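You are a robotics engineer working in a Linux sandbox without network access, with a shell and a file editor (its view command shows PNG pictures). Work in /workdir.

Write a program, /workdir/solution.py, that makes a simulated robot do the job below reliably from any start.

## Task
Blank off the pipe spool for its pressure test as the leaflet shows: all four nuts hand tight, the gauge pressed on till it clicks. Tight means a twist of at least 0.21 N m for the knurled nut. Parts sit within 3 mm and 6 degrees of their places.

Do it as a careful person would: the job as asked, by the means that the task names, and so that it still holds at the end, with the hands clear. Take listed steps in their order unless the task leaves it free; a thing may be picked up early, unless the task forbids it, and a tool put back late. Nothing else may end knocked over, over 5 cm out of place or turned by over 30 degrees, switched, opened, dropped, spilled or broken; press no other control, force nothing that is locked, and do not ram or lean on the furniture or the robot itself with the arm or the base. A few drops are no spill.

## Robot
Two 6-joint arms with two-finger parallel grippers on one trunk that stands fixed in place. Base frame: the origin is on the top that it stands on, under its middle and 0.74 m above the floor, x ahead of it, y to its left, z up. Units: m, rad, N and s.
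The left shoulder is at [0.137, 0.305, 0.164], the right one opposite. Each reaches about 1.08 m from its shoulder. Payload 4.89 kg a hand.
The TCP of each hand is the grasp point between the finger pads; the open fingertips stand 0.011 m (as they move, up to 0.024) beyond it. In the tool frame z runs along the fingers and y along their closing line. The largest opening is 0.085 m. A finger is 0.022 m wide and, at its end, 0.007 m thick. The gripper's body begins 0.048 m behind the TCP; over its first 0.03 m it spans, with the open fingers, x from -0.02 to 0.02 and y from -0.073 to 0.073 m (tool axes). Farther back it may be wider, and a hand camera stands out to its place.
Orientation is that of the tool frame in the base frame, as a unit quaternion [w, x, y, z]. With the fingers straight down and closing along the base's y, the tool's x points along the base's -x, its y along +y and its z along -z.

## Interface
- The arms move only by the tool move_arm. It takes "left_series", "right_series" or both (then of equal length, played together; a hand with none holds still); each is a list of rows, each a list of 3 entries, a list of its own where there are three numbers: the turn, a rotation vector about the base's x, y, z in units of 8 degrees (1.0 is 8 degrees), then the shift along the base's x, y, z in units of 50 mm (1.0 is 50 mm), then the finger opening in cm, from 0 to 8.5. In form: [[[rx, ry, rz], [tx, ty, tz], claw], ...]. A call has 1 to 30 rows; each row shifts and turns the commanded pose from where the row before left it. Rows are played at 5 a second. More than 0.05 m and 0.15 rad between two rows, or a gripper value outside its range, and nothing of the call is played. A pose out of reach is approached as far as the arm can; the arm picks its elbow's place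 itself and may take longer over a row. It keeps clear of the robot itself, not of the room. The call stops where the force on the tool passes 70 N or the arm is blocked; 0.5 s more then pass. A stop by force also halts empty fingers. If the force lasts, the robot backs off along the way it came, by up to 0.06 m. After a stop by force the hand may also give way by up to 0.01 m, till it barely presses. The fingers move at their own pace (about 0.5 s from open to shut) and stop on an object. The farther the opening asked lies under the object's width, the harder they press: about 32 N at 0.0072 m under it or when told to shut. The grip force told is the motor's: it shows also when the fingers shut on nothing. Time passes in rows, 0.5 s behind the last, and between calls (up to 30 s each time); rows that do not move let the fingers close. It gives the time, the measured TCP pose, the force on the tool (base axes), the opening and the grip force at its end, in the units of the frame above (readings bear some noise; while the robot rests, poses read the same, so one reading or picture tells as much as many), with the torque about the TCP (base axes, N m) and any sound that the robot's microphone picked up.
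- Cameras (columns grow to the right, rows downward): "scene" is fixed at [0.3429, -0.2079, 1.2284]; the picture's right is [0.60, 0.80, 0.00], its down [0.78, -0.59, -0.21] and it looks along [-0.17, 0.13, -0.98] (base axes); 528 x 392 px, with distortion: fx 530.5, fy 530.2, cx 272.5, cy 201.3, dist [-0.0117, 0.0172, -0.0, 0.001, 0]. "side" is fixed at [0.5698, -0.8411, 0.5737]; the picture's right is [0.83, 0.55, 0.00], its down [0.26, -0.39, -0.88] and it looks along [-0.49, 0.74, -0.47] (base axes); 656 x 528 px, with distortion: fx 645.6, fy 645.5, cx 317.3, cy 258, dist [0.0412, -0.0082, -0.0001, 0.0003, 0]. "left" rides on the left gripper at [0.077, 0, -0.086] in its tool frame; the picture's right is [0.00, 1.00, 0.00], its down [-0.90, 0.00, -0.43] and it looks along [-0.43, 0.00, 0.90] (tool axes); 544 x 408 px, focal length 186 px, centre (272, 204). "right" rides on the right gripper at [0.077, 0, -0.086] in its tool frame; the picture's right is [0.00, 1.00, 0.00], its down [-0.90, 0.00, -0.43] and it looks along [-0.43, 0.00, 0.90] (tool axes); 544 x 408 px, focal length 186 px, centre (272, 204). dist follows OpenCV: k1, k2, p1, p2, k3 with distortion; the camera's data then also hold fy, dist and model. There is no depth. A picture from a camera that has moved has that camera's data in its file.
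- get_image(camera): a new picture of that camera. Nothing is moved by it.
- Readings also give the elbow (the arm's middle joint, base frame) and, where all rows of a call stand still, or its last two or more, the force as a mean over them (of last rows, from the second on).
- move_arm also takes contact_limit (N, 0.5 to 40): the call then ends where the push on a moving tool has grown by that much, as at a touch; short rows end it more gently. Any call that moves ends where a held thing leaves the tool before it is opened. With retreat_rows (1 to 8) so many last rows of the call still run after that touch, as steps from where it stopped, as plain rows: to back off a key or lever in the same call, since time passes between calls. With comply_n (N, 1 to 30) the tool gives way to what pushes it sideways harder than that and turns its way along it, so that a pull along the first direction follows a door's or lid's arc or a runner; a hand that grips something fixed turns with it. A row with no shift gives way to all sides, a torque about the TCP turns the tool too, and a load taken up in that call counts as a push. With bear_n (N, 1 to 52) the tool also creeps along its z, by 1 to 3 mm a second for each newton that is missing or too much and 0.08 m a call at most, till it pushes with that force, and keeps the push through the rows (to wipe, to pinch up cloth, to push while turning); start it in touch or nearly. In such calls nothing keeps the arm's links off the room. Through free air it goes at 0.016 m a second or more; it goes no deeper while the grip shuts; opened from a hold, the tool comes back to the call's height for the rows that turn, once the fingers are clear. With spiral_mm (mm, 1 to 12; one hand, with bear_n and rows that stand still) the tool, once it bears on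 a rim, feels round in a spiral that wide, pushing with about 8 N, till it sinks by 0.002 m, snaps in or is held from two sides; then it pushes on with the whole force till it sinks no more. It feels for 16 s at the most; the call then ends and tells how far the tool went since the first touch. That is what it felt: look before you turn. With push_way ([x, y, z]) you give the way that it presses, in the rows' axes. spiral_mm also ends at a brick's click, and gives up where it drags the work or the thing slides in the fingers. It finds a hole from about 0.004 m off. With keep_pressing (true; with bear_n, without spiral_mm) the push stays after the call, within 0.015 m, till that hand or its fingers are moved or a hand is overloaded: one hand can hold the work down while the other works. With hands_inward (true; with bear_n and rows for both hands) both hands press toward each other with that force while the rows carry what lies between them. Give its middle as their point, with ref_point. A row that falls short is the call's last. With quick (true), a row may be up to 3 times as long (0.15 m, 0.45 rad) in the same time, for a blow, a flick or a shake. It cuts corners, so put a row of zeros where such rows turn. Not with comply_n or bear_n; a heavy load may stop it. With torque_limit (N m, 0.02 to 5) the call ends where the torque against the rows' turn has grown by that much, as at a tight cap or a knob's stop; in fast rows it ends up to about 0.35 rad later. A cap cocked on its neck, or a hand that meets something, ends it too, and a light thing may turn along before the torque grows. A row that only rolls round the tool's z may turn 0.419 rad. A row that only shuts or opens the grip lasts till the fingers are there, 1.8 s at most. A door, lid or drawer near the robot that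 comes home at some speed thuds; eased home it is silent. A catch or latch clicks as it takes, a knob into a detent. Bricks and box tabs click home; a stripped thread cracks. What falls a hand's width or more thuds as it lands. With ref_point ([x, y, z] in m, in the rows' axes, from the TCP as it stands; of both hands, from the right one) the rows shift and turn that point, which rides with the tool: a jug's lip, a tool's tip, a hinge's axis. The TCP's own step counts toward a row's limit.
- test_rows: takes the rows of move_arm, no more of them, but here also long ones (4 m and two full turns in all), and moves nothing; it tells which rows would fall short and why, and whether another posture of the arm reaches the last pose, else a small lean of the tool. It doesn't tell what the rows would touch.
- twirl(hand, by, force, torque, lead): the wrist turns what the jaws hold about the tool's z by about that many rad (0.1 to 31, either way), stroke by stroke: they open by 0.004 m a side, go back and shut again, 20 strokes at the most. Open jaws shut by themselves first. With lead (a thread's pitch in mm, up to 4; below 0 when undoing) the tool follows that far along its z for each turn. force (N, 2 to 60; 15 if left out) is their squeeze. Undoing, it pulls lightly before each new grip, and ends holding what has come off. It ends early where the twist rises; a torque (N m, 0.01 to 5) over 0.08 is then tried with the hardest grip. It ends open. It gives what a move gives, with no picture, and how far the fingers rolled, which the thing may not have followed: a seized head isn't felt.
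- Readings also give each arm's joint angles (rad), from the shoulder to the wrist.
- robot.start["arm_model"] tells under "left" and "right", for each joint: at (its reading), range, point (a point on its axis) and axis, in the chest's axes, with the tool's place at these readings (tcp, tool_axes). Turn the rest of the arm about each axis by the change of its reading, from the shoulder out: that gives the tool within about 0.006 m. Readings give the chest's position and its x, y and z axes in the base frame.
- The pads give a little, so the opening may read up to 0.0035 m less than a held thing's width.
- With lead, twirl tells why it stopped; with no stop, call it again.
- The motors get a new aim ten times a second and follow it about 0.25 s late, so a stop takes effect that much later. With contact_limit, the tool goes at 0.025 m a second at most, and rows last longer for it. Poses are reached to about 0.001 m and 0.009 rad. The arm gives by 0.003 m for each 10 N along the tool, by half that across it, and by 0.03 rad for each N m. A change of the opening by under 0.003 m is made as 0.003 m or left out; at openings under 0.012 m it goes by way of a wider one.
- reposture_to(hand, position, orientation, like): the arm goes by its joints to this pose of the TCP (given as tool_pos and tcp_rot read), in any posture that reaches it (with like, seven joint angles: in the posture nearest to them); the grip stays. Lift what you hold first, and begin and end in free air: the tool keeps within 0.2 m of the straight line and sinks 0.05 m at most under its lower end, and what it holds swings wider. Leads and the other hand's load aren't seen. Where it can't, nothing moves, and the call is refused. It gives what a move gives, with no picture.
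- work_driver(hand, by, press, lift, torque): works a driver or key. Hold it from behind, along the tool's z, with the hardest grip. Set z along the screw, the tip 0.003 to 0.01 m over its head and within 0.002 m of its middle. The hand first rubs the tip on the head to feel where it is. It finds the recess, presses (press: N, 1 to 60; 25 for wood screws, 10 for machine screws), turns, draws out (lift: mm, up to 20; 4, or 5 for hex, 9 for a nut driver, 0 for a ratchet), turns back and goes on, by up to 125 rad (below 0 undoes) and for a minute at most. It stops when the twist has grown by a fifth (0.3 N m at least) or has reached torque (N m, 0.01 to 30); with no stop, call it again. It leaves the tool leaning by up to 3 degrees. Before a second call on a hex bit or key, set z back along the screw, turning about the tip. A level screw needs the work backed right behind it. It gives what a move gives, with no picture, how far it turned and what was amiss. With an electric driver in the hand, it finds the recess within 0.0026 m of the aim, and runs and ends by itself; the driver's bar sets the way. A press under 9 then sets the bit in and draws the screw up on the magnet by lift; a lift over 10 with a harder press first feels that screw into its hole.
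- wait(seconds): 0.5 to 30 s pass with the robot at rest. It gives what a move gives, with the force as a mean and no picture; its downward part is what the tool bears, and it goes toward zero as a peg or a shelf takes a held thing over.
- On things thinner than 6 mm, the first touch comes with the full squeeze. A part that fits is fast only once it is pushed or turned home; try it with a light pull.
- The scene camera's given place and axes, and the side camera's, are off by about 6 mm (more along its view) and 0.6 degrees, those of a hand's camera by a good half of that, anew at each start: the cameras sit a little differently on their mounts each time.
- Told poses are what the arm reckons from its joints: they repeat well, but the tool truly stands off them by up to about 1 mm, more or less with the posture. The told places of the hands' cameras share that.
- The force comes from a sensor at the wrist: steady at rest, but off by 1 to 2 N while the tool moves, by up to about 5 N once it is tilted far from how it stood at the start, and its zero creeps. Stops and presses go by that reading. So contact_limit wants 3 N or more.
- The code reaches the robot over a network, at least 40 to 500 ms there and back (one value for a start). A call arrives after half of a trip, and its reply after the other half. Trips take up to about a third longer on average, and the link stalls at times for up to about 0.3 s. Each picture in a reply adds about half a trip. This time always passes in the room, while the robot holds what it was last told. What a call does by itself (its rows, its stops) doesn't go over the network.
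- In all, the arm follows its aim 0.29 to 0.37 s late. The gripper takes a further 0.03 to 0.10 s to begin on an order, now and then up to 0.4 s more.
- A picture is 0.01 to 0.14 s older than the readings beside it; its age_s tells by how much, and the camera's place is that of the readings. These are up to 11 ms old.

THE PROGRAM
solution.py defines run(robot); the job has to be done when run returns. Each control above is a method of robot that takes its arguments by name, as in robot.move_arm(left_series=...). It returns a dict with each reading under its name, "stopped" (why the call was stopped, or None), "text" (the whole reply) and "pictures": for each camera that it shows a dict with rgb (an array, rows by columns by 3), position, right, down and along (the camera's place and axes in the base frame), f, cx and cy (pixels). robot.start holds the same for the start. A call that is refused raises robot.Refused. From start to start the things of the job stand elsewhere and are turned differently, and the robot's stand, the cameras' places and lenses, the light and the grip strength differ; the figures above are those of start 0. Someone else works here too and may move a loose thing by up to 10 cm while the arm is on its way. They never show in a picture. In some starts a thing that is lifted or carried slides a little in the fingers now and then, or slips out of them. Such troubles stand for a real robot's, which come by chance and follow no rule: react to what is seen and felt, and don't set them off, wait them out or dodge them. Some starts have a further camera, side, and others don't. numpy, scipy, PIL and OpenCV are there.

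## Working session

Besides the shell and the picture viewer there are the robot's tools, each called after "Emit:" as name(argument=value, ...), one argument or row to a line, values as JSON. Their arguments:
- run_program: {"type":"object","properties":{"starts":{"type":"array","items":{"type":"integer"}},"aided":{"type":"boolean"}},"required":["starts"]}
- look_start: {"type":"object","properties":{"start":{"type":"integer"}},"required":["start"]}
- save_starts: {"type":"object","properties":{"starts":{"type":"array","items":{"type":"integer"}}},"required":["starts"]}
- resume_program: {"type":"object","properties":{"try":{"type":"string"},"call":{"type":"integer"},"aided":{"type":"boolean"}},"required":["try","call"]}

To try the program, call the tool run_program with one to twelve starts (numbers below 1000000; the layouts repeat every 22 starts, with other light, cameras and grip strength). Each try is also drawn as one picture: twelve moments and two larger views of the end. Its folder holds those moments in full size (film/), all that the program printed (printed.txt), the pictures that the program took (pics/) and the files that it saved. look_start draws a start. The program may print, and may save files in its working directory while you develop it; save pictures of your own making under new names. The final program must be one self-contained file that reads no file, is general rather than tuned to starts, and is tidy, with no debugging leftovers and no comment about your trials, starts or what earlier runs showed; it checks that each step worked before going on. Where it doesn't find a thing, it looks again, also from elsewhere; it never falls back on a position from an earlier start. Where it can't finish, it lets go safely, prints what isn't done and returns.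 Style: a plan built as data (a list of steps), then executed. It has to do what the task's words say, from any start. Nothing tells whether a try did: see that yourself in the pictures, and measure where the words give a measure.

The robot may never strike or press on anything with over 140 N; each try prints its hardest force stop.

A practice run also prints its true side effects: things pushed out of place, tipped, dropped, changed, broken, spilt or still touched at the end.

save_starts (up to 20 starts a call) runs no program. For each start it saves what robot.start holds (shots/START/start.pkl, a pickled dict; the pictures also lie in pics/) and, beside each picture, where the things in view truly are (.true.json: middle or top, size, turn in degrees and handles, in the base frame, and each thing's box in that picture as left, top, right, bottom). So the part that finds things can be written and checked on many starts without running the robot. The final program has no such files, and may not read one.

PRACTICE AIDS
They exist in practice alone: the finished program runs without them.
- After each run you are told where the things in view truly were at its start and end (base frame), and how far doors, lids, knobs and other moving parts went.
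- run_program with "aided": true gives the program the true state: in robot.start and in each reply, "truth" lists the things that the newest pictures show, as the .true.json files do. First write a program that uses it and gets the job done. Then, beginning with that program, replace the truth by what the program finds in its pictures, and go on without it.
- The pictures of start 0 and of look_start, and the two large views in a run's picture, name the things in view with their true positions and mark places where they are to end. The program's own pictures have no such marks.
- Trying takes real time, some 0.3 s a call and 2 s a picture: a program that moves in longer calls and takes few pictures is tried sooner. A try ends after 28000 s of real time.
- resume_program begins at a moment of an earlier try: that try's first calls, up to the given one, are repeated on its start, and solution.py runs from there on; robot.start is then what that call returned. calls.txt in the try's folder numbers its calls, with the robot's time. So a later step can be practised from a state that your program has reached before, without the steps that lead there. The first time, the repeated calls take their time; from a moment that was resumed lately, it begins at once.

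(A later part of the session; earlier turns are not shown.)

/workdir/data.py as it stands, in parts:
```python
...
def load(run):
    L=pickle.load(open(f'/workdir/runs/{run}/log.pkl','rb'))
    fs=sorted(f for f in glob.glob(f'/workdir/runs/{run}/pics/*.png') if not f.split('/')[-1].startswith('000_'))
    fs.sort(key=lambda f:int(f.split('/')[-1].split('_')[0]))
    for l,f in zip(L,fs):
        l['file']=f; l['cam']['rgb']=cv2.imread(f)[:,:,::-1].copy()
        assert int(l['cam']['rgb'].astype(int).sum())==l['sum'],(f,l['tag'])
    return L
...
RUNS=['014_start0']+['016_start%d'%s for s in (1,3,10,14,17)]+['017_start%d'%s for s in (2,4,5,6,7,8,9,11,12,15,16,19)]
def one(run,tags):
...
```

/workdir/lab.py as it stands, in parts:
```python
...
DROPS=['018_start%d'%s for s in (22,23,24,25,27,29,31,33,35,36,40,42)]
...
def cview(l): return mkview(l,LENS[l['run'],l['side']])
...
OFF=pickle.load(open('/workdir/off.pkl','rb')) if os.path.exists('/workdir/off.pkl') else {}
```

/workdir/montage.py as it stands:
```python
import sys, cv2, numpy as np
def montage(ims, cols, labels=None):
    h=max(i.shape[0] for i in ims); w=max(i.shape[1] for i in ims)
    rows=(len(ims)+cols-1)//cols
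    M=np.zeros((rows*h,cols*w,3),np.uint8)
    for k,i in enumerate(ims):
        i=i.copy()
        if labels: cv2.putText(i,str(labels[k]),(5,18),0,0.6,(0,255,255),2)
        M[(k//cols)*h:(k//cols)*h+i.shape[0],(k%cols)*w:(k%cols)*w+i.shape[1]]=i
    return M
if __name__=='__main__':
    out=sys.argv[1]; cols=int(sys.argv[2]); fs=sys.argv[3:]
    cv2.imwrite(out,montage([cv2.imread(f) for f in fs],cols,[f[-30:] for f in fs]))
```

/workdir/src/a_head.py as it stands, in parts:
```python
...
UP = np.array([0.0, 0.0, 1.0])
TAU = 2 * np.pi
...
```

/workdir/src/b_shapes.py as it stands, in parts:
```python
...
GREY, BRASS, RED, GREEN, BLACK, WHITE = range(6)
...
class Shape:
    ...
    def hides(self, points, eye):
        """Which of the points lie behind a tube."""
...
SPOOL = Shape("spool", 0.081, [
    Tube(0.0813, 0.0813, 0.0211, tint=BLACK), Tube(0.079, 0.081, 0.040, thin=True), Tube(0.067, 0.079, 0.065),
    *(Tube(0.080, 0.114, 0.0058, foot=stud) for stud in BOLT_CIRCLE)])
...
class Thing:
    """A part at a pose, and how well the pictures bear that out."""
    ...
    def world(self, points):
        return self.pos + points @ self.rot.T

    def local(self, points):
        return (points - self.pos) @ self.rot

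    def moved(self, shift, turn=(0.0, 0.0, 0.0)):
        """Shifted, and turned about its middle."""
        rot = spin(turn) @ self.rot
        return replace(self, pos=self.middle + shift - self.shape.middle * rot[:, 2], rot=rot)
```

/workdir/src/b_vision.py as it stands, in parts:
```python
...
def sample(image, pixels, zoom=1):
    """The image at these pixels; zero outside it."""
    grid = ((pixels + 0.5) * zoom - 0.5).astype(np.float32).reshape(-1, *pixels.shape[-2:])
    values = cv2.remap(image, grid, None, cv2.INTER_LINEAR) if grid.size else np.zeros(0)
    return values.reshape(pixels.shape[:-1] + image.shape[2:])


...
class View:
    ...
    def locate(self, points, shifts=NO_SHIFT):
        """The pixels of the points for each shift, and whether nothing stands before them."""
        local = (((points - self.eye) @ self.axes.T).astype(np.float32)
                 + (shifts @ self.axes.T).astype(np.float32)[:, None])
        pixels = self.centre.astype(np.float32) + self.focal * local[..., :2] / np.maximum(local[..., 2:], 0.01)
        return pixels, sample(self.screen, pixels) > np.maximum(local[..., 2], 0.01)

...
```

View /workdir/v/a.png

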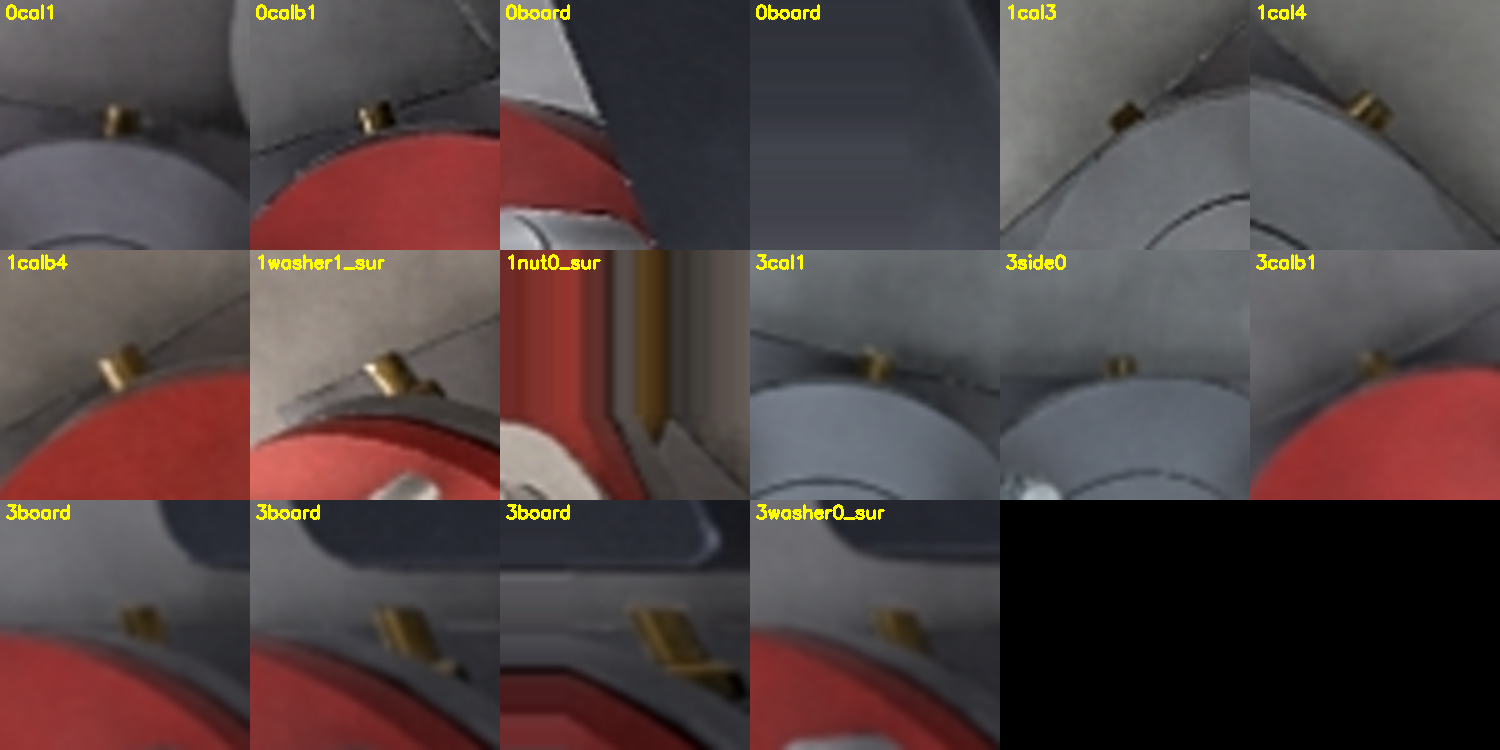

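```bash
cd /workdir && grep -H -E "LOST|LIFT|CARRY|MOVED" runs/01[4-7]_*/say.txt | cut -c6-260; grep -H -E "dropped|gone" runs/018_*/say.txt | grep -E "nut|gauge" | sed 's/runs.018_start//; s/.say.txt//' | cut -c1-110 | head -70
```

```text
016_start10/say.txt:221 LOST washer2 [([0.186, 0.115, 0.099], 0), ([0.115, 0.045, 0.099], 0), ([0.108, -0.22, 0.011], 0), ([0.073, -0.273, 0.021], 0)]
016_start10/say.txt:231 LOST washer2 [([0.186, 0.115, 0.099], 0), ([0.115, 0.045, 0.099], 0), ([0.108, -0.22, 0.011], 0), ([0.073, -0.273, 0.021], 0)]
016_start10/say.txt:241 LOST washer2 [([0.186, 0.115, 0.099], 0), ([0.115, 0.045, 0.099], 0), ([0.108, -0.22, 0.011], 0), ([0.073, -0.273, 0.021], 0)]
016_start3/say.txt:257 LOST washer3 [([0.185, -0.044, 0.099], 0), ([0.115, -0.115, 0.099], 0), ([0.186, -0.115, 0.099], 0), ([0.2, 0.27, 0.011], 0)]
016_start3/say.txt:268 LOST washer3 [([0.185, -0.044, 0.099], 0), ([0.115, -0.115, 0.099], 0), ([0.186, -0.115, 0.099], 0), ([0.2, 0.27, 0.011], 0)]
016_start3/say.txt:279 LOST washer3 [([0.185, -0.044, 0.099], 0), ([0.115, -0.115, 0.099], 0), ([0.186, -0.115, 0.099], 0), ([0.2, 0.27, 0.011], 0)]
017_start12/say.txt:265 LIFT the left arm was held up: stopped in row 5 (left hand): the held thing left the tool; the commanded pose is now the measured one clock: 300.6
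017_start12/say.txt:266 LOST washer3 [([0.186, 0.116, 0.099], 0), ([0.115, 0.045, 0.099], 0), ([0.185, 0.045, 0.099], 0), ([0.076, -0.275, 0.023], 26)]
017_start12/say.txt:280 LOST washer3 [([0.186, 0.116, 0.099], 0), ([0.115, 0.045, 0.099], 0), ([0.185, 0.045, 0.099], 0), ([0.08, -0.277, 0.021], 50)]
017_start12/say.txt:292 LOST washer3 [([0.186, 0.116, 0.099], 0), ([0.115, 0.045, 0.099], 0), ([0.185, 0.045, 0.099], 0), ([0.08, -0.277, 0.021], 50)]
017_start15/say.txt:358 MOVED nut3 [ 0.132 -0.264  0.02 ] [0.153, -0.254, 0.02]
017_start16/say.txt:366 LOST nut1 [([0.135, -0.045, 0.123], 0), ([0.185, 0.115, 0.02], 0), ([0.058, 0.246, 0.02], 0), ([0.11, 0.227, 0.02], 0)]
017_start19/say.txt:50 LIFT the left arm was held up: stopped in row 4 (left hand): the held thing left the tool; the commanded pose is now the measured one clock: 63.3
017_start19/say.txt:51 LOST gasket [([0.008, -0.231, 0.012], 14)]
017_start19/say.txt:189 LIFT the right arm was held up: stopped in row 5 (right hand): the held thing left the tool; the commanded pose is now the measured one clock: 205.7
017_start19/say.txt:190 LOST washer1 [([0.136, -0.044, 0.099], 0), ([0.168, 0.124, 0.011], 0), ([0.177, 0.211, 0.021], 0), ([0.177, 0.273, 0.021], 0)]
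017_start19/say.txt:205 LOST washer1 [([0.136, -0.044, 0.099], 0), ([0.168, 0.124, 0.011], 0), ([0.177, 0.211, 0.021], 0), ([0.177, 0.273, 0.021], 0)]
017_start19/say.txt:216 LOST washer1 [([0.136, -0.044, 0.099], 0), ([0.168, 0.124, 0.011], 0), ([0.177, 0.211, 0.021], 0), ([0.177, 0.273, 0.021], 0)]
017_start4/say.txt:57 LIFT the left arm was held up: stopped in row 5 (left hand): the held thing left the tool; the commanded pose is now the measured one clock: 76.6
017_start4/say.txt:58 LOST gasket [([0.1, -0.269, 0.015], 10)]
017_start4/say.txt:319 MOVED nut0 [0.165 0.101 0.02 ] [0.159, 0.15, 0.02]
017_start5/say.txt:437 LOST nut3 [([0.185, 0.089, 0.13], 25), ([0.115, 0.045, 0.123], 0), ([0.185, 0.045, 0.123], 0), ([0.186, -0.252, 0.02], 0)]
017_start7/say.txt:285 LOST nut0 [([0.174, 0.12, 0.02], 0), ([0.127, 0.162, 0.02], 0), ([0.057, 0.228, 0.02], 0), ([0.129, 0.259, 0.02], 0)]
017_start8/say.txt:183 LOST washer1 [([0.185, 0.116, 0.099], 0), ([0.122, -0.208, 0.011], 0), ([0.073, -0.211, 0.021], 0), ([0.073, -0.273, 0.021], 0)]
22:213 dropped nut0 [0.124 0.093 0.02 ] -> [0.105 0.038 0.014] tilt 64 10.0 moved 0.058
22:234 gone nut1
23:218 dropped nut1 [ 0.148 -0.141  0.02 ] -> [ 0.176 -0.163  0.02 ] tilt 180 -160.0 moved 0.036
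23:239 dropped nut2 [ 0.135 -0.211  0.02 ] -> [ 0.204 -0.2    0.02 ] tilt 180 -139.0 moved 0.07
23:257 dropped nut3 [ 0.137 -0.267  0.02 ] -> [ 0.16  -0.402  0.012] tilt 180 132.0 moved 0.137
23:278 dropped gauge [ 0.199 -0.15   0.059] -> [ 0.247 -0.135  0.018] tilt 94 -98.0 moved 0.05
24:189 dropped nut0 [0.147 0.102 0.02 ] -> [0.082 0.06  0.02 ] tilt 180 138.0 moved 0.077
24:214 dropped nut1 [0.161 0.165 0.02 ] -> [0.097 0.113 0.022] tilt 64 130.0 moved 0.082
24:232 dropped nut2 [0.127 0.223 0.02 ] -> [0.177 0.234 0.024] tilt 162 128.0 moved 0.051
24:251 dropped nut3 [0.15  0.271 0.02 ] -> [0.056 0.29  0.016] tilt 161 47.0 moved 0.096
24:271 dropped gauge [0.1   0.15  0.059] -> [0.071 0.163 0.023] tilt 100 119.0 moved 0.032
25:187 dropped nut1 [0.151 0.163 0.02 ] -> [0.121 0.118 0.023] tilt 90 -98.0 moved 0.054
25:213 dropped nut2 [0.113 0.255 0.02 ] -> [0.114 0.234 0.02 ] tilt 0 81.0 moved 0.021
25:232 dropped nut3 [0.164 0.221 0.02 ] -> [0.109 0.191 0.02 ] tilt 180 98.0 moved 0.063
25:252 dropped gauge [0.101 0.15  0.059] -> [0.026 0.195 0.014] tilt 90 -180.0 moved 0.087
27:202 dropped nut0 [ 0.132 -0.094  0.02 ] -> [ 0.101 -0.089  0.023] tilt 90 -96.0 moved 0.031
27:222 dropped nut1 [ 0.153 -0.161  0.02 ] -> [ 0.105 -0.137  0.023] tilt 167 -89.0 moved 0.054
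27:239 dropped nut2 [ 0.147 -0.223  0.02 ] -> [ 0.176 -0.124  0.02 ] tilt 180 50.0 moved 0.103
27:259 dropped nut3 [ 0.133 -0.273  0.02 ] -> [ 0.133 -0.253  0.02 ] tilt 0 -87.0 moved 0.02
27:277 dropped gauge [ 0.199 -0.15   0.059] -> [ 0.348 -0.075  0.014] tilt 90 28.0 moved 0.167
29:215 dropped nut0 [0.106 0.103 0.02 ] -> [0.045 0.067 0.02 ] tilt 180 130.0 moved 0.071
29:241 dropped nut1 [0.127 0.162 0.02 ] -> [0.175 0.181 0.02 ] tilt 180 -165.0 moved 0.052
29:260 dropped nut2 [0.057 0.228 0.02 ] -> [-0.009  0.17   0.012] tilt 180 146.0 moved 0.088
29:280 dropped nut3 [0.129 0.259 0.02 ] -> [0.114 0.374 0.015] tilt 90 -124.0 moved 0.116
29:302 dropped gauge [0.051 0.15  0.059] -> [0.06  0.129 0.059] tilt 0 91.0 moved 0.023
31:178 dropped nut0 [ 0.136 -0.09   0.02 ] -> [ 0.098 -0.024  0.015] tilt 167 115.0 moved 0.076
31:193 dropped nut1 [ 0.131 -0.146  0.02 ] -> [ 0.151 -0.2    0.023] tilt 90 73.0 moved 0.058
31:209 dropped nut2 [ 0.126 -0.222  0.02 ] -> [ 0.148 -0.272  0.02 ] tilt 180 166.0 moved 0.055
31:224 dropped nut3 [ 0.175 -0.23   0.02 ] -> [ 0.148 -0.202  0.023] tilt 90 72.0 moved 0.039
31:238 dropped gauge [ 0.199 -0.15   0.059] -> [ 0.222 -0.121  0.024] tilt 102 -107.0 moved 0.037
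33:207 dropped nut0 [ 0.126 -0.091  0.02 ] -> [ 0.121 -0.075  0.023] tilt 19 -78.0 moved 0.017
33:227 dropped nut1 [ 0.128 -0.164  0.02 ] -> [ 0.129 -0.143  0.02 ] tilt 0 -98.0 moved 0.021
33:246 dropped nut2 [ 0.164 -0.222  0.02 ] -> [ 0.106 -0.207  0.02 ] tilt 180 -108.0 moved 0.06
33:263 dropped nut3 [ 0.133 -0.273  0.02 ] -> [ 0.096 -0.261  0.027] tilt 134 -57.0 moved 0.039
33:281 dropped gauge [ 0.199 -0.15   0.059] -> [ 0.115 -0.098  0.038] tilt 98 -51.0 moved 0.099
35:167 dropped nut0 [ 0.13  -0.089  0.02 ] -> [ 0.183 -0.069  0.02 ] tilt 180 -68.0 moved 0.057
35:181 dropped nut1 [ 0.141 -0.164  0.02 ] -> [ 0.089 -0.122  0.026] tilt 150 -137.0 moved 0.067
35:198 dropped nut2 [ 0.186 -0.242  0.02 ] -> [ 0.149 -0.265  0.02 ] tilt 180 -49.0 moved 0.044
35:213 dropped nut3 [ 0.131 -0.24   0.02 ] -> [ 0.098 -0.159  0.02 ] tilt 180 152.0 moved 0.087
35:227 dropped gauge [ 0.199 -0.15   0.059] -> [ 0.223 -0.032  0.019] tilt 92 82.0 moved 0.12
36:168 dropped nut0 [0.147 0.101 0.02 ] -> [0.192 0.062 0.02 ] tilt 180 49.0 moved 0.06
36:186 dropped nut1 [0.18  0.165 0.02 ] -> [0.177 0.141 0.02 ] tilt 0 95.0 moved 0.024
36:205 dropped nut2 [0.116 0.255 0.02 ] -> [0.036 0.207 0.012] tilt 180 128.0 moved 0.093
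36:222 dropped nut3 [0.169 0.215 0.02 ] -> [0.205 0.202 0.026] tilt 151 116.0 moved 0.038
36:237 dropped gauge [0.101 0.15  0.059] -> [0.163 0.179 0.035] tilt 77 72.0 moved 0.068
40:189 dropped nut0 [ 0.127 -0.092  0.02 ] -> [ 0.161 -0.133  0.02 ] tilt 180 -179.0 moved 0.053
40:207 dropped nut1 [ 0.126 -0.15   0.02 ] -> [ 0.059 -0.114  0.025] tilt 180 -118.0 moved 0.076
40:224 dropped nut2 [ 0.135 -0.216  0.02 ] -> [ 0.09  -0.179  0.02 ] tilt 180 -119.0 moved 0.058
40:240 dropped nut3 [ 0.172 -0.267  0.02 ] -> [ 0.171 -0.248  0.02 ] tilt 0 -82.0 moved 0.019
40:254 dropped gauge [ 0.199 -0.15   0.059] -> [ 0.138 -0.147  0.041] tilt 95 36.0 moved 0.061
42:172 dropped nut0 [ 0.127 -0.097  0.02 ] -> [ 0.19  -0.032  0.012] tilt 180 -21.0 moved 0.091
42:193 dropped nut1 [ 0.147 -0.146  0.02 ] -> [ 0.344 -0.048  0.015] tilt 90 -140.0 moved 0.22
42:222 dropped nut3 [ 0.122 -0.243  0.02 ] -> [ 0.011 -0.149  0.015] tilt 90 79.0 moved 0.145
42:240 dropped gauge [ 0.199 -0.15   0.059] -> [ 0.143 -0.124  0.024] tilt 85 -106.0 moved 0.062
```

```bash
cd /workdir && cat > e.py <<'E'
from lab import *
def nipple(spool,views):
    out=[]
    for k in range(4):
        t=spool.moved(np.zeros(3),UP*k*TAU/4)
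        pts=np.array([(0.067,y,0.045) for y in (0,-0.012,0.012)])
        s=[]
        for v in views:
            (px,),(fr,)=v.locate(t.world(pts))
            if fr.all() and not SPOOL.hides(pts,t.local(v.eye))[0]:
                c=sample(v.colours[BRASS],px); s.append(c[0]-c[1:].max())
        out.append(s)
    return out
for run in RUNS+DROPS:
    row=''
    for tag in ('cal','calb'):
        L=one(run,lambda t:t[:-1]==tag)
        if len(L)<3: continue
        sp=Thing(SPOOL,*OFF[run,L[0]['side']])
        o=nipple(sp,[cview(l) for l in L]); k=0 if sp.pos[1]>0 else 2
        row+=' | %s others %.2f'%(np.array(o[k]),max([0]+[x for j in range(4) if j!=k for x in o[j]]))
    print(run[9:],row)
E
python e.py
```

```text
0  | [1.] others 0.00 | [0.67 0.  ] others 0.03
1  | [0.71 0.84] others 0.00 | [0.76 0.35] others 0.00
3  | [0.39] others 0.00 | [0.28 0.54] others 0.00
10  | [0.   0.82] others 0.00 | [0.36 0.43] others 0.00
14  | [0.22] others 0.00 | [0.18 0.58] others 0.00
17  | [0. 0.] others 0.00 | [0.58 0.48] others 0.00
2  | [0.1] others 0.00 | [0.25 0.18] others 0.00
4  | [0.31] others 0.00 | [0.33 0.13] others 0.00
5  | [0.   0.98] others 0.00 | [0.04 0.96] others 0.00
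6  | [0.46] others 0.00 | [0.37 0.04] others 0.00
7  | [0.63] others 0.00 | [0.] others 0.00
8  | [0.   0.42] others 0.00 | [0.53 0.  ] others 0.00
9  | [0.   0.32] others 0.00 | [0.4 0.1] others 0.01
11  | [0.   0.37] others 0.00 | [0.36 0.05] others 0.00
12  | [0.13 0.65] others 0.00 | [-0.13  0.29] others 0.00
15  | [0.   0.12] others 0.00 | [0.51 0.02] others 0.19
16  | [0.71] others 0.00 | [1.   0.04] others 0.00
19  | [0.98] others 0.00 | [0.24] others 0.00
22  | [0.33] others 0.00 | [0.84] others 0.00
23  | [0.01 0.57] others 0.00 | [0.   0.69] others 0.00
24  | [0.22] others 0.00 | [0.4  0.15] others 0.00
25  | [0.63] others 0.00 | [0.34 0.  ] others 0.00
27  | [0.   0.83] others 0.00 | [0. 0.] others 0.00
29  | [0.18] others 0.00 | [1.] others 0.00
31  | [0.01 0.84] others 0.00 | [0. 0.] others 0.00
33  | [0.   0.19] others 0.00 | [0.   0.06] others 0.00
35  | [0.   0.53] others 0.00 | [0.   0.49] others 0.00
36  | [0.6] others 0.00 | [0.08 0.  ] others 0.00
40  | [0.   0.55] others 0.00 | [0.   0.26] others 0.00
42  | [0.   0.34] others 0.00 | [0.   0.69] others 0.00
```

```bash
cd /workdir && cat > e.py <<'E'
from lab import *
X,Z=np.meshgrid(np.arange(.05,.082,.002),np.arange(.030,.062,.002))
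acc=np.zeros(X.shape);n=np.zeros(X.shape)
for run in RUNS[:12]:
    if run=='017_start5': continue
    for l in one(run,lambda t:t[:3]=='cal' or t in('board','side0','side1') or t.endswith('0_sur')):
        sp=Thing(SPOOL,*OFF[run,l['side']]); t=sp.moved(np.zeros(3),UP*(0 if sp.pos[1]>0 else np.pi)); v=cview(l)
        pts=np.c_[X.ravel(),0*X.ravel(),Z.ravel()]
        (px,),(fr,)=v.locate(t.world(pts)); ok=fr&~SPOOL.hides(pts,t.local(v.eye))
        acc+=(sample(v.colours[BRASS],px)*ok).reshape(X.shape); n+=ok.reshape(X.shape)
print(X[0]*1000)
for z,a,b in zip(Z[:,0],acc,n): print('%.3f'%z,(100*a/(b+3)).astype(int))
E
python e.py
```

```text
[50. 52. 54. 56. 58. 60. 62. 64. 66. 68. 70. 72. 74. 76. 78. 80.]
0.030 [15 41 24  3  0  2  5 17 22  8  1  0  0  0  0  0]
0.032 [ 9 47 44 14 10 18 22 32 39 19  3  0  0  0  0  0]
0.034 [ 2 24 55 37 36 39 42 46 50 27  4  0  0  0  0  0]
0.036 [ 0  7 32 53 36 36 43 45 50 29  3  0  0  0  0  0]
0.038 [ 0  0  9 34 41 37 38 40 50 24  0  0  0  0  0  0]
0.040 [ 0  0  1  8 27 32 31 33 47 17  0  0  0  0  0  0]
0.042 [ 0  0  0  0  2  6  7 12 29 11  0  0  0  0  0  0]
0.044 [ 0  0  0  0  0  0  0  2 19  8  0  0  0  0  0  0]
0.046 [ 0  0  0  0  0  0  0  1 17  7  0  0  0  0  0  0]
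0.048 [ 0  0  0  0  0  0  0  0 14  7  0  0  0  0  0  0]
0.050 [ 0  0  0  0  0  0  0  0 11  6  0  0  0  0  0  0]
0.052 [ 0  0  0  0  0  0  0  0 10  4  0  0  0  0  0  0]
0.054 [0 0 0 0 0 0 0 0 8 4 0 0 0 0 0 0]
0.056 [0 0 0 0 0 0 0 0 7 4 0 0 0 0 0 0]
0.058 [0 0 0 0 0 0 0 0 5 4 0 0 0 0 0 0]
0.060 [0 0 0 0 0 0 0 0 4 5 0 0 0 0 0 0]
```

```bash
cd /workdir && cat > e.py <<'E'
from lab import *
def nipple(spool,views):
    out=[]
    pts=np.array([(x,y,0.036) for y in (0,-0.011,0.011) for x in (0.058,0.061,0.064)])
    for k in range(4):
        t=spool.moved(np.zeros(3),UP*k*TAU/4)
        s=[]
        for v in views:
            (px,),(fr,)=v.locate(t.world(pts))
            ok=(fr&~SPOOL.hides(pts,t.local(v.eye)))
            c=(sample(v.colours[BRASS],px)*ok).reshape(3,3)
            if ok[:3].any(): s.append((c[0]-c[1:].max()).max())
        out.append(s)
    return out
for run in RUNS+DROPS:
    row=''
    for tag in ('cal','calb'):
        L=one(run,lambda t:t[:-1]==tag)
        if len(L)<3: continue
        sp=Thing(SPOOL,*OFF[run,L[0]['side']])
        o=nipple(sp,[cview(l) for l in L]); k=0 if sp.pos[1]>0 else 2
        row+=' | %s others %.2f'%(np.array(o[k]),max([0]+[x for j in range(4) if j!=k for x in o[j]]))
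    print(run[9:],row)
E
python e.py
```

```text
0  | [0.77] others 0.00 | [0.33] others 0.00
1  | [0.03 0.01] others 0.00 | [0.92] others 0.00
3  | [0.13] others 0.00 | [0.05] others 0.00
10  | [0. 0.] others 0.00 | [0.23] others 0.00
14  | [0.01] others 0.00 | [0.] others 0.00
17  | [0. 0.] others 0.00 | [0.37] others 0.00
2  | [0.01] others 0.00 | [0.] others 0.00
4  | [0.] others 0.00 | [0.04] others 0.00
5  | [0.   0.07] others 0.00 | [0.] others 0.00
6  | [0.11] others 0.00 | [0.13] others 0.00
7  | [0.02] others 0.00 | [0.] others 0.00
8  | [0.] others 0.00 | [0.03] others 0.00
9  | [0. 0.] others 0.00 | [0.37] others 0.00
11  | [] others 0.00 | [0.31] others 0.00
12  | [0. 0.] others 0.00 | [0.08] others 0.00
15  | [0.] others 0.00 | [0.07] others 0.00
16  | [0.] others 0.00 | [0.23] others 0.00
19  | [0.09] others 0.00 | [0.01] others 0.00
22  | [0.05] others 0.00 | [0.02] others 0.00
23  | [0.] others 0.00 | [0.65] others 0.00
24  | [0.] others 0.00 | [0.] others 0.00
25  | [0.18] others 0.00 | [0.17] others 0.00
27  | [0.   0.01] others 0.00 | [0.] others 0.00
29  | [0.] others 0.00 | [0.2] others 0.00
31  | [0.] others 0.00 | [0.01] others 0.00
33  | [0. 0.] others 0.00 | [0.18] others 0.00
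35  | [0.] others 0.00 | [0.08] others 0.00
36  | [0.11] others 0.00 | [0.12] others 0.00
40  | [0. 0.] others 0.00 | [0.4] others 0.00
42  | [0. 0.] others 0.00 | [0.] others 0.00
```

```bash
cd /workdir && cat > e.py <<'E'
from lab import *
ON=np.array([(x,0,0.038) for x in (0.057,0.060,0.063,0.066)]); OFFP=np.array([(0.066,-0.013,0.038),(0.066,0.013,0.038),(0.078,0,0.038)])
def nipple(spool,views):
    out=[]
    for k in range(4):
        t=spool.moved(np.zeros(3),UP*k*TAU/4)
        s=[]
        for v in views:
            def brass(p):
                (px,),(fr,)=v.locate(t.world(p)); return (sample(v.colours[BRASS],px)*fr).max()
            s.append(max(0,brass(ON)-brass(OFFP)))
        out.append(s)
    return np.array(out)
for run in RUNS+DROPS:
    row=''
    for tag in ('cal','calb','sur'):
        L=one(run,(lambda t:t[:-1]==tag) if tag!='sur' else (lambda t:t in('board','side0')))
        if len(L)<3: continue
        sp=Thing(SPOOL,*OFF[run,L[0]['side']])
        o=nipple(sp,[cview(l) for l in L]).sum(1); k=0 if sp.pos[1]>0 else 2
        row+=' | %.2f others %.2f'%(o[k],np.delete(o,k).max())
    print(run[9:],row)
E
python e.py
```

```text
0  | 0.90 others 0.00 | 1.11 others 0.28 | 0.08 others 0.19
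1  | 1.24 others 0.00 | 1.30 others 0.35 | 0.29 others 0.22
3  | 0.40 others 0.00 | 1.25 others 0.07 | 2.94 others 0.10
10  | 0.41 others 0.00 | 1.37 others 0.14 | 0.00 others 0.00
14  | 0.29 others 0.00 | 0.48 others 0.38 | 3.00 others 0.33
17  | 0.00 others 0.00 | 1.26 others 0.29 | 0.18 others 0.00
2  | 0.09 others 0.00 | 0.18 others 0.14 | 2.75 others 0.30
4  | 0.30 others 0.00 | 0.45 others 0.18 | 2.87 others 0.18
5  | 0.98 others 0.00 | 0.84 others 0.33 | 0.00 others 0.00
6  | 0.44 others 0.00 | 0.89 others 0.22 | 3.00 others 0.05
7  | 0.59 others 0.00 | 0.15 others 0.20 | 0.04 others 0.07
8  | 0.13 others 0.00 | 0.38 others 0.22 | 0.00 others 0.34
9  | 0.16 others 0.00 | 1.12 others 0.48 | 0.02 others 0.25
11  | 0.02 others 0.00 | 0.94 others 0.30 | 0.02 others 0.27
12  | 0.34 others 0.00 | 0.61 others 0.41 | 0.00 others 0.21
15  | 0.03 others 0.00 | 0.61 others 0.07 | 0.06 others 0.29
16  | 0.62 others 0.00 | 1.06 others 0.27 | 0.00 others 0.12
19  | 0.77 others 0.00 | 0.56 others 0.50 | 0.01 others 0.13
22  | 0.21 others 0.00 | 0.62 others 0.00
23  | 0.50 others 0.00 | 0.97 others 0.00
24  | 0.18 others 0.00 | 0.58 others 0.00
25  | 0.66 others 0.00 | 0.72 others 0.00
27  | 0.57 others 0.00 | 0.23 others 0.00
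29  | 0.02 others 0.00 | 1.00 others 0.00
31  | 0.45 others 0.00 | 0.20 others 0.00
33  | 0.03 others 0.00 | 0.57 others 0.00
35  | 0.28 others 0.00 | 0.57 others 0.00
36  | 0.77 others 0.00 | 0.38 others 0.00
40  | 0.15 others 0.00 | 0.60 others 0.00
42  | 0.16 others 0.00 | 0.55 others 0.00
```

```bash
cd /workdir && ls runs/010_start13 runs/013_start0 runs/015_start0; grep -l torque_limit runs/*/*.py 2>/dev/null | tail; for r in 009_start13 010_start13; do echo == $r; head -c 1800 runs/$r/printed.txt; done; python - <<'E'
import pickle,glob,numpy as np
f=sorted(glob.glob('/workdir/shots/*/start.pkl'))[0]; s=pickle.load(open(f,'rb')); print(f)
for h in ('left','right'):
    m=s['arm_model'][h]
    for k in m: print(h,k,np.round(m[k],3).tolist())
E
```

```text
runs/010_start13:
calls.txt
film
film.png
ga0.pkl
ga1.pkl
ga2.pkl
ga3.pkl
ga4.pkl
ga5.pkl
ga6.pkl
ga7.pkl
pics
printed.txt
solution.py
w.pkl

runs/013_start0:
calls.txt
film
film.png
printed.txt
solution.py

runs/015_start0:
calls.txt
film
film.png
printed.txt
solution.py
runs/009_start13/solution.py
runs/010_start13/solution.py
== 009_start13
go left [ 0.073 -0.087  0.16 ] err [0.     0.0003 0.    ] 0.0028 None [1.278, 0.101, 0.0, 1.96, 2.063, 1.571, -0.297] [0.3, -0.3, 0.3] 140.3
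go left [ 0.073 -0.087  0.04 ] err [-0.0004 -0.0003  0.0004] 0.0053 None [1.278, 0.295, 0.0, 2.103, 2.398, 1.567, -0.297] [0.2, 0.1, 0.7] 142.0
close 143.4 [0.0725, -0.0873, 0.0402] [0.001, 0.708, 0.706, -0.002] F [0.1, 0.3, 0.9] T [-0.02, 0.03, 0.03] gap 0.0299 25.6  []
go left [ 0.073 -0.087  0.16 ] err [ 0.0004  0.0002 -0.0004] 0.0063 None [1.278, 0.103, 0.0, 1.958, 2.061, 1.571, -0.288] [0.1, -0.3, -0.5] 145.8
go left [ 0.15 -0.05  0.17] err [-0.0002 -0.0004  0.0002] 0.004 None [1.098, 0.023, 0.0, 2.016, 2.039, 1.569, -0.476] [-0.4, -0.2, 0.2] 147.3
go left [0.1146 0.0446 0.146 ] err [ 0.0005  0.0002 -0.0003] 0.004 None [1.063, -0.206, 0.0, 2.29, 2.084, 1.571, -0.511] [-0.3, -0.4, 0.2] 149.1
go left [0.1146 0.0446 0.115 ] err [0.0004 0.0005 0.0046] 0.0057 stopped in row 10 (left hand): the force on the tool changed by as much as was asked; the commanded pose now lies on the row's line, as far along as the tool got [1.063, -0.162, 0.0, 2.335, 2.171, 1.571, -0.503] [0.1, -0.3, 1.7] 152.2
 152.2 [0.115, 0.0451, 0.1196] [0.0, 0.705, 0.709, 0.0] F [0.1, -0.3, 1.7] T [0.05, 0.01, 0.01] gap 0.0299 24.4 stopped in row 10 (left hand): the force on the tool changed by as much as was asked; the  []
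open 154.1 [0.1151, 0.045, 0.1208] [-0.004, 0.705, 0.709, 0.001] F [0.1, 0.1, 0.8] T [0.01, 0.01, 0.03] gap 0.0382 0.0  []
go left [0.1146 0.0446 0.17  ] err [-0.0002  0.0003  0.0003] 0.004 None [1.065, -0.241, 0.0, 2.244, 2.005, 1.571, -0.51] [0.0, 0.1, 0.0] 155.6
go left [ 0.13  -0.089  0.16 ] err [-0.0002 -0.0009 -0.0009] 0.0085 None [1.175, 0.122, 0.0, 1.939, 2.059, 1.578, -0.391] [0.0, 0.5, 0.3] 157.5
go left [ 0.13  -0.089  0.04 ] err [0.== 010_start13
go left [ 0.073 -0.087  0.16 ] err [-0.0004  0.0002  0.    ] 0.0 None [1.278, 0.101, 0.0, 1.96, 2.063, 1.571, -0.293] [0.3, 0.2, 0.2] 140.3
go left [ 0.073 -0.087  0.04 ] err [-0.0003 -0.0003 -0.0001] 0.0045 None [1.278, 0.295, 0.0, 2.103, 2.402, 1.567, -0.295] [0.2, 0.1, 0.7] 142.0
close 143.4 [0.0726, -0.0872, 0.0397] [0.001, 0.707, 0.707, -0.002] F [0.1, 0.2, 1.0] T [-0.02, 0.02, 0.03] gap 0.0299 25.5  []
go left [ 0.073 -0.087  0.16 ] err [ 0.0002 -0.0003  0.    ] 0.0045 None [1.279, 0.103, 0.0, 1.957, 2.061, 1.574, -0.291] [0.3, 0.0, -0.2] 145.2
go left [ 0.15 -0.05  0.17] err [-0.0003  0.0003  0.0001] 0.006 None [1.094, 0.019, 0.0, 2.018, 2.039, 1.566, -0.476] [-0.3, -0.1, 0.0] 146.7
go left [0.1146 0.0446 0.146 ] err [ 0.0001 -0.0004 -0.0003] 0.002 None [1.068, -0.202, 0.0, 2.286, 2.082, 1.574, -0.504] [-0.4, -0.4, 0.1] 148.4
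go left [0.1146 0.0446 0.115 ] err [ 0.0001 -0.0003  0.0047] 0.0045 stopped in row 10 (left hand): the force on the tool changed by as much as was asked; the commanded pose now lies on the row's line, as far along as the tool got [1.068, -0.159, 0.0, 2.33, 2.169, 1.573, -0.504] [0.2, 0.1, 1.6] 151.5
 151.5 [0.1147, 0.0443, 0.1197] [-0.001, 0.707, 0.707, 0.002] F [0.2, 0.1, 1.6] T [0.0, 0.03, 0.02] gap 0.0299 24.8 stopped in row 10 (left hand): the force on the tool changed by as much as was asked; the  []
open 153.4 [0.1147, 0.0442, 0.1208] [-0.001, 0.707, 0.707, 0.002] F [0.0, 0.1, 0.9] T [-0.01, 0.01, 0.03] gap 0.0382 0.0  []
go left [0.1146 0.0446 0.17  ] err [0.0009 0.0003 0.    ] 0.006 None [1.059, -0.243, 0.0, 2.246, 2.004, 1.564, -0.513] [-0.4, 0.0, 0.1] 154.8
go left [ 0.13  -0.089  0.16 ] err [-0.0007  0.0001 -0.0005] 0.0057 None [1.173, 0.12, 0.0, 1.939, 2.054, 1.573, -0.398] [-0.3, 0.7, 0.2] 156.7
go left [ 0.13  -0.089  0.04 ] er/workdir/shots/0/start.pkl
left at [-0.589, 0.002, 0.0, 1.473, 1.476, 1.571, -0.589]
left range [[-2.967, 2.967], [-1.658, 1.955], [0.0, 0.0], [0.035, 2.862], [-1.152, 4.765], [-2.967, 2.967], [-3.054, 3.054]]
left point [[0.06, 0.42, 0.0], [0.137, 0.305, 0.0], [0.137, 0.305, 0.0], [0.065, 0.415, 0.425], [0.389, 0.632, 0.462], [0.46, 0.526, 0.462], [0.543, 0.582, 0.362]]
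left axis [[0.0, 0.0, -1.0], [-0.556, 0.831, 0.0], [0.0, 0.0, 0.0], [-0.556, 0.831, 0.0], [0.556, -0.831, 0.0], [0.831, 0.556, 0.001], [-0.0, -0.001, 1.0]]Traceback (most recent call last):
  File "<stdin>", line 5, in <module>
    return _wrapfunc(a, 'round', decimals=decimals, out=out)
    return _wrapit(obj, method, *args, **kwds)
    result = getattr(arr, method)(*args, **kwds)
numpy._core._exceptions._UFuncOutputCastingError: Cannot cast ufunc 'multiply' output from dtype('float64') to dtype('bool') with casting rule 'same_kind'
```

```bash
cd /workdir && tail -42 runs/010_start13/solution.py; grep -v "^go " runs/010_start13/printed.txt | cut -c1-150 | sed -n '6,60p'
```

```text
    b.go(h,(c[0],c[1],0.16),down(y),4.2)
    b.go(h,(c[0],c[1],0.040),down(y),4.2)
    mv(b,h,[row((0,0,0),2.4)],'close')
    b.go(h,(c[0],c[1],0.17),down(y),2.4)
    y=-20
    b.go(h,(*st[i],0.17),down(y),2.4)
    b.go(h,(*st[i],0.152),down(y),2.4)
    b.go(h,(*st[i],0.13),down(y),2.4,n=10,contact_limit=4);show(b,h);print(tr(b,'nut'))
    print('real',time.time()-t0,b.last['clock'])
    a=0.41;N=7;dz=0.0015*a/2/np.pi
    for k in range(16):
        try:
            mv(b,h,[row((0,0,-dz),2.5,(0,0,-a))]*N,'turn',torque_limit=0.1)
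        except robot.Refused as e:
            print('refused',e)
            mv(b,h,[row((0,0,0),2.5,(0,0,-a))]*N+[row((0,0,-dz*N),2.5)],'turn',torque_limit=0.1)
        stop=b.last['stopped']
        if k in (0,1,5) or stop: b.last['truth']=robot.get_image(camera=h)['truth'];print(tr(b,'nut')[0])
        p,R=b.pose(h); yaw=np.arctan2(-R[1,0],-R[0,0]); back=(np.radians(y)-yaw+0.5)%(2*np.pi)-0.5; n=int(abs(back)/0.41)+1
        mv(b,h,[row((0,0,0),3.8)]+[row((0,0,0),3.8,(0,0,back/n))]*n+[row((0,0,0),3.8),row((0,0,0),2.5 if not stop else 0)],'back')
        if stop: break
    print('real',time.time()-t0,b.last['clock'])
    for k in range(14):
        mv(b,h,[row((0,0,0),0,(0,0,-0.06))]+[row((0,0,0),0)]*3,'tight')
        if k%3==0: b.last['truth']=robot.get_image(camera=h)['truth'];print(tr(b,'nut')[0])
    mv(b,h,[row((0,0,0),4.0)],'open');b.last['truth']=robot.get_image(camera=h)['truth'];print(tr(b,'nut')[0])
    p,R=b.pose(h);b.go(h,(p[0],p[1],0.2),R,4)
    c=th('gauge')[0]['centre'];y=0
    b.go(h,(c[0],c[1],0.2),down(y),8.5);snap(b,h,'ga0')
    b.go(h,(c[0],c[1],0.14),down(y),8.5);snap(b,h,'ga1')
    b.go(h,(c[0],c[1],0.085),down(y),8.5)
    mv(b,h,[row((0,0,0),0)],'close');snap(b,h,'ga2');print(tr(b,'gauge'))
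    b.go(h,(c[0],c[1],0.225),down(y),0);snap(b,h,'ga3');print(tr(b,'gauge'))
    b.go(h,(*sp,0.225),down(y),0);snap(b,h,'ga4');print(tr(b,'gauge'))
    b.go(h,(*sp,0.18),down(y),0,n=15,contact_limit=4);show(b,h);snap(b,h,'ga5');print(tr(b,'gauge'))
    for k in range(14):
        mv(b,h,[row((0,0,-0.001),0)]+[row((0,0,0),0)]*2,'push')
        if b.last[h+'_ft_force'][2]>35: break
    snap(b,h,'ga6');print(tr(b,'gauge'))
    mv(b,h,[row((0,0,0.002),0)]*10,'pull',contact_limit=8)
    print('real',time.time()-t0,b.last['clock'])
    snap(b,h,'ga7');print(tr(b,'gauge'))
[([0.115, 0.045, 0.123], -26.0, 0), ([0.141, -0.164, 0.02], -95.0, 0), ([0.186, -0.242, 0.02], -73.0, 0), ([0.133, -0.24, 0.02], -88.0, 0)]
real 43.10620093345642 167.6
turn 171.3 [0.1147, 0.0449, 0.1436] [0.001, 0.999, -0.037, -0.002] F [-0.4, 0.7, 0.8] T [-0.01, -0.05, 0.06] gap 0.0295 25.4  []
([0.115, 0.045, 0.123], 169.0, 0)
back 175.9 [0.1146, 0.045, 0.1436] [0.0, 0.176, 0.984, 0.002] F [0.0, -0.1, 0.6] T [0.04, -0.02, 0.03] gap 0.0295 20.8  []
turn 178.8 [0.1143, 0.0448, 0.1427] [0.001, 0.999, -0.041, 0.002] F [1.1, 2.0, 0.5] T [0.07, -0.02, 0.05] gap 0.0292 19.7  []
([0.115, 0.045, 0.122], 8.0, 0)
back 183.5 [0.1144, 0.0449, 0.1427] [-0.001, 0.172, 0.985, 0.001] F [0.0, 0.1, 0.1] T [0.03, -0.06, 0.02] gap 0.0299 20.7  []
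turn 186.0 [0.1152, 0.0447, 0.1421] [0.0, 0.999, -0.038, 0.003] F [3.7, 1.6, 0.4] T [-0.02, -0.01, 0.04] gap 0.0299 21.1  []
back 189.8 [0.1147, 0.0447, 0.1427] [0.001, 0.174, 0.985, 0.0] F [0.3, 0.3, 0.4] T [0.06, 0.02, 0.02] gap 0.0292 16.2  []
turn 192.4 [0.1153, 0.0449, 0.1421] [0.001, 0.999, -0.039, 0.0] F [3.2, 2.0, 0.4] T [0.02, -0.06, 0.06] gap 0.0292 16.8  []
back 196.6 [0.115, 0.0448, 0.142] [0.0, 0.175, 0.985, 0.003] F [0.0, 0.3, 0.4] T [0.0, -0.04, 0.02] gap 0.0299 21.3  []
turn 199.1 [0.1149, 0.0449, 0.1409] [0.002, 0.999, -0.038, 0.002] F [0.0, -0.1, 0.3] T [0.02, 0.0, 0.04] gap 0.0299 21.0  []
back 203.0 [0.1147, 0.0448, 0.1408] [0.0, 0.172, 0.985, 0.001] F [0.2, 0.4, 0.7] T [0.01, 0.01, 0.02] gap 0.0288 16.7  []
turn 206.2 [0.1152, 0.0449, 0.14] [0.001, 0.999, -0.04, 0.002] F [3.6, 1.7, 0.6] T [0.02, 0.0, 0.05] gap 0.0288 16.7  []
([0.115, 0.045, 0.119], 70.0, 0)
back 210.9 [0.1149, 0.0449, 0.1398] [0.001, 0.174, 0.985, 0.002] F [0.0, 0.0, 0.6] T [0.14, -0.02, 0.03] gap 0.0299 20.9  []
turn 213.4 [0.115, 0.0447, 0.1392] [0.002, 0.999, -0.037, 0.001] F [0.5, 0.1, 0.6] T [0.01, 0.06, 0.05] gap 0.0299 21.0  []
back 217.3 [0.1148, 0.0447, 0.1397] [0.0, 0.173, 0.985, 0.002] F [0.0, 0.3, 0.3] T [-0.01, -0.03, 0.04] gap 0.0288 17.1  []
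turn 219.8 [0.115, 0.0447, 0.1389] [0.001, 0.999, -0.038, 0.0] F [0.1, -0.2, 0.3] T [0.05, -0.05, 0.05] gap 0.0288 16.6  []
back 223.6 [0.1147, 0.0447, 0.1388] [0.0, 0.175, 0.984, 0.001] F [0.3, 0.4, 0.7] T [0.02, 0.0, 0.03] gap 0.0299 21.1  []
turn 226.1 [0.1149, 0.0446, 0.1377] [0.001, 0.999, -0.041, 0.002] F [3.1, 1.9, 0.3] T [0.04, -0.06, 0.04] gap 0.0299 20.7  []
back 230.2 [0.1146, 0.0446, 0.1375] [0.001, 0.172, 0.985, 0.001] F [0.1, -0.2, 0.2] T [0.06, 0.0, 0.03] gap 0.0288 16.4  []
turn 232.7 [0.1151, 0.0448, 0.1369] [0.0, 0.999, -0.037, -0.001] F [0.9, -0.1, 0.1] T [-0.03, -0.02, 0.07] gap 0.0288 16.8  []
back 236.6 [0.1146, 0.0449, 0.137] [-0.002, 0.175, 0.985, 0.0] F [0.1, 1.1, 1.4] T [-0.06, -0.03, 0.06] gap 0.0299 21.1  []
turn 239.1 [0.1151, 0.0446, 0.1363] [0.0, 0.999, -0.039, 0.003] F [3.1, 1.9, 0.7] T [0.04, -0.05, 0.05] gap 0.0299 21.5  []
back 243.1 [0.1149, 0.0445, 0.1372] [-0.001, 0.175, 0.985, 0.002] F [0.1, 0.1, 0.3] T [-0.01, -0.03, 0.03] gap 0.0288 17.0  []
turn 246.1 [0.115, 0.0448, 0.1363] [0.002, 0.999, -0.039, 0.001] F [0.2, 0.0, 0.6] T [0.02, 0.0, 0.05] gap 0.0288 16.6  []
back 250.1 [0.115, 0.0446, 0.1363] [0.0, 0.175, 0.985, 0.001] F [-0.4, -0.2, 0.5] T [0.04, -0.05, 0.01] gap 0.0299 20.8  []
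turn 253.0 [0.1147, 0.0446, 0.1355] [0.002, 0.999, -0.038, 0.0] F [0.1, 0.1, 0.4] T [0.02, -0.01, 0.06] gap 0.0299 21.0  []
back 256.9 [0.1147, 0.0446, 0.1356] [0.0, 0.174, 0.985, 0.001] F [-0.3, -0.1, 0.6] T [0.02, 0.03, 0.02] gap 0.0292 16.7  []
turn 258.5 [0.1147, 0.0445, 0.1354] [0.0, 0.516, 0.856, 0.001] F [0.3, 0.1, 0.6] T [0.03, -0.03, -0.34] gap 0.0292 22.7 stopped in row 4 (left hand): 
([0.115, 0.045, 0.113], -48.0, 0)
back 262.1 [0.1147, 0.0445, 0.1353] [0.0, 0.161, 0.987, 0.001] F [-0.2, 0.7, 0.8] T [-0.12, 0.09, 0.16] gap 0.0299 42.8  []
real 189.4279384613037 262.1
tight 263.9 [0.1148, 0.0445, 0.1353] [0.0, 0.188, 0.982, 0.001] F [-0.4, -0.3, 0.6] T [0.02, -0.13, 0.18] gap 0.0299 43.0  []
([0.115, 0.045, 0.113], -49.0, 0)
tight 266.4 [0.1148, 0.0445, 0.1353] [0.0, 0.218, 0.976, 0.001] F [-0.1, 1.0, 1.7] T [-0.1, 0.08, 0.21] gap 0.0295 42.7  []
tight 268.2 [0.1148, 0.0444, 0.1353] [0.0, 0.249, 0.969, 0.002] F [-0.3, 0.7, 1.6] T [-0.08, 0.06, 0.2] gap 0.0295 42.4  []
tight 270.1 [0.1148, 0.0444, 0.1353] [0.001, 0.277, 0.961, 0.002] F [0.0, -0.8, 0.2] T [0.02, 0.01, 0.13] gap 0.0292 42.6  []
([0.115, 0.045, 0.113], -50.0, 0)
tight 272.6 [0.1149, 0.0444, 0.1353] [0.001, 0.304, 0.953, 0.001] F [-0.3, -1.2, 0.6] T [0.03, -0.24, 0.14] gap 0.0288 43.1  []
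tight 274.5 [0.115, 0.0443, 0.1353] [0.001, 0.331, 0.944, 0.001] F [-0.5, 0.2, 1.7] T [-0.07, 0.15, 0.39] gap 0.0292 42.9  []
tight 276.4 [0.115, 0.0442, 0.1352] [0.002, 0.359, 0.933, 0.0] F [-0.5, -1.2, 0.0] T [-0.01, -0.02, 0.35] gap 0.0292 43.2  []
([0.115, 0.045, 0.113], -55.0, 0)
tight 279.0 [0.1148, 0.0444, 0.1352] [0.003, 0.385, 0.923, 0.0] F [1.6, -3.0, 0.5] T [-0.15, 0.23, 0.42] gap 0.0292 43.4  []
tight 280.9 [0.1148, 0.0443, 0.1352] [0.0, 0.414, 0.91, 0.001] F [-0.4, 0.0, 1.9] T [0.11, -0.23, 0.38] gap 0.0295 43.1  []
tight 282.9 [0.1149, 0.0442, 0.1351] [0.0, 0.442, 0.897, 0.001] F [0.3, 0.3, 0.7] T [-0.04, 0.01, 0.5] gap 0.0295 42.8  []
([0.115, 0.045, 0.113], -60.0, 0)
tight 285.4 [0.1149, 0.0441, 0.1351] [0.0, 0.467, 0.884, 0.001] F [-0.4, -1.0, 0.5] T [0.06, -0.27, 0.32] gap 0.0299 42.3  []
tight 287.3 [0.1148, 0.0442, 0.1351] [0.002, 0.495, 0.869, 0.001] F [0.9, -3.5, 0.4] T [-0.03, -0.29, 0.2] gap 0.0299 42.9  []
tight 289.1 [0.1147, 0.0443, 0.135] [0.002, 0.521, 0.854, 0.001] F [0.0, 0.0, 1.5] T [-0.02, 0.13, 0.35] gap 0.0299 43.1  []
([0.115, 0.045, 0.113], -61.0, 0)
tight 291.7 [0.1147, 0.0443, 0.135] [0.002, 0.546, 0.838, 0.002] F [-0.7, -0.4, 0.5] T [0.13, -0.14, 0.22] gap 0.0295 42.5  []
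open 293.1 [0.1147, 0.0443, 0.135] [0.002, 0.551, 0.834, 0.002] F [0.1, 0.2, 0.5] T [0.02, 0.01, 0.04] gap 0.04 0.0  []
```

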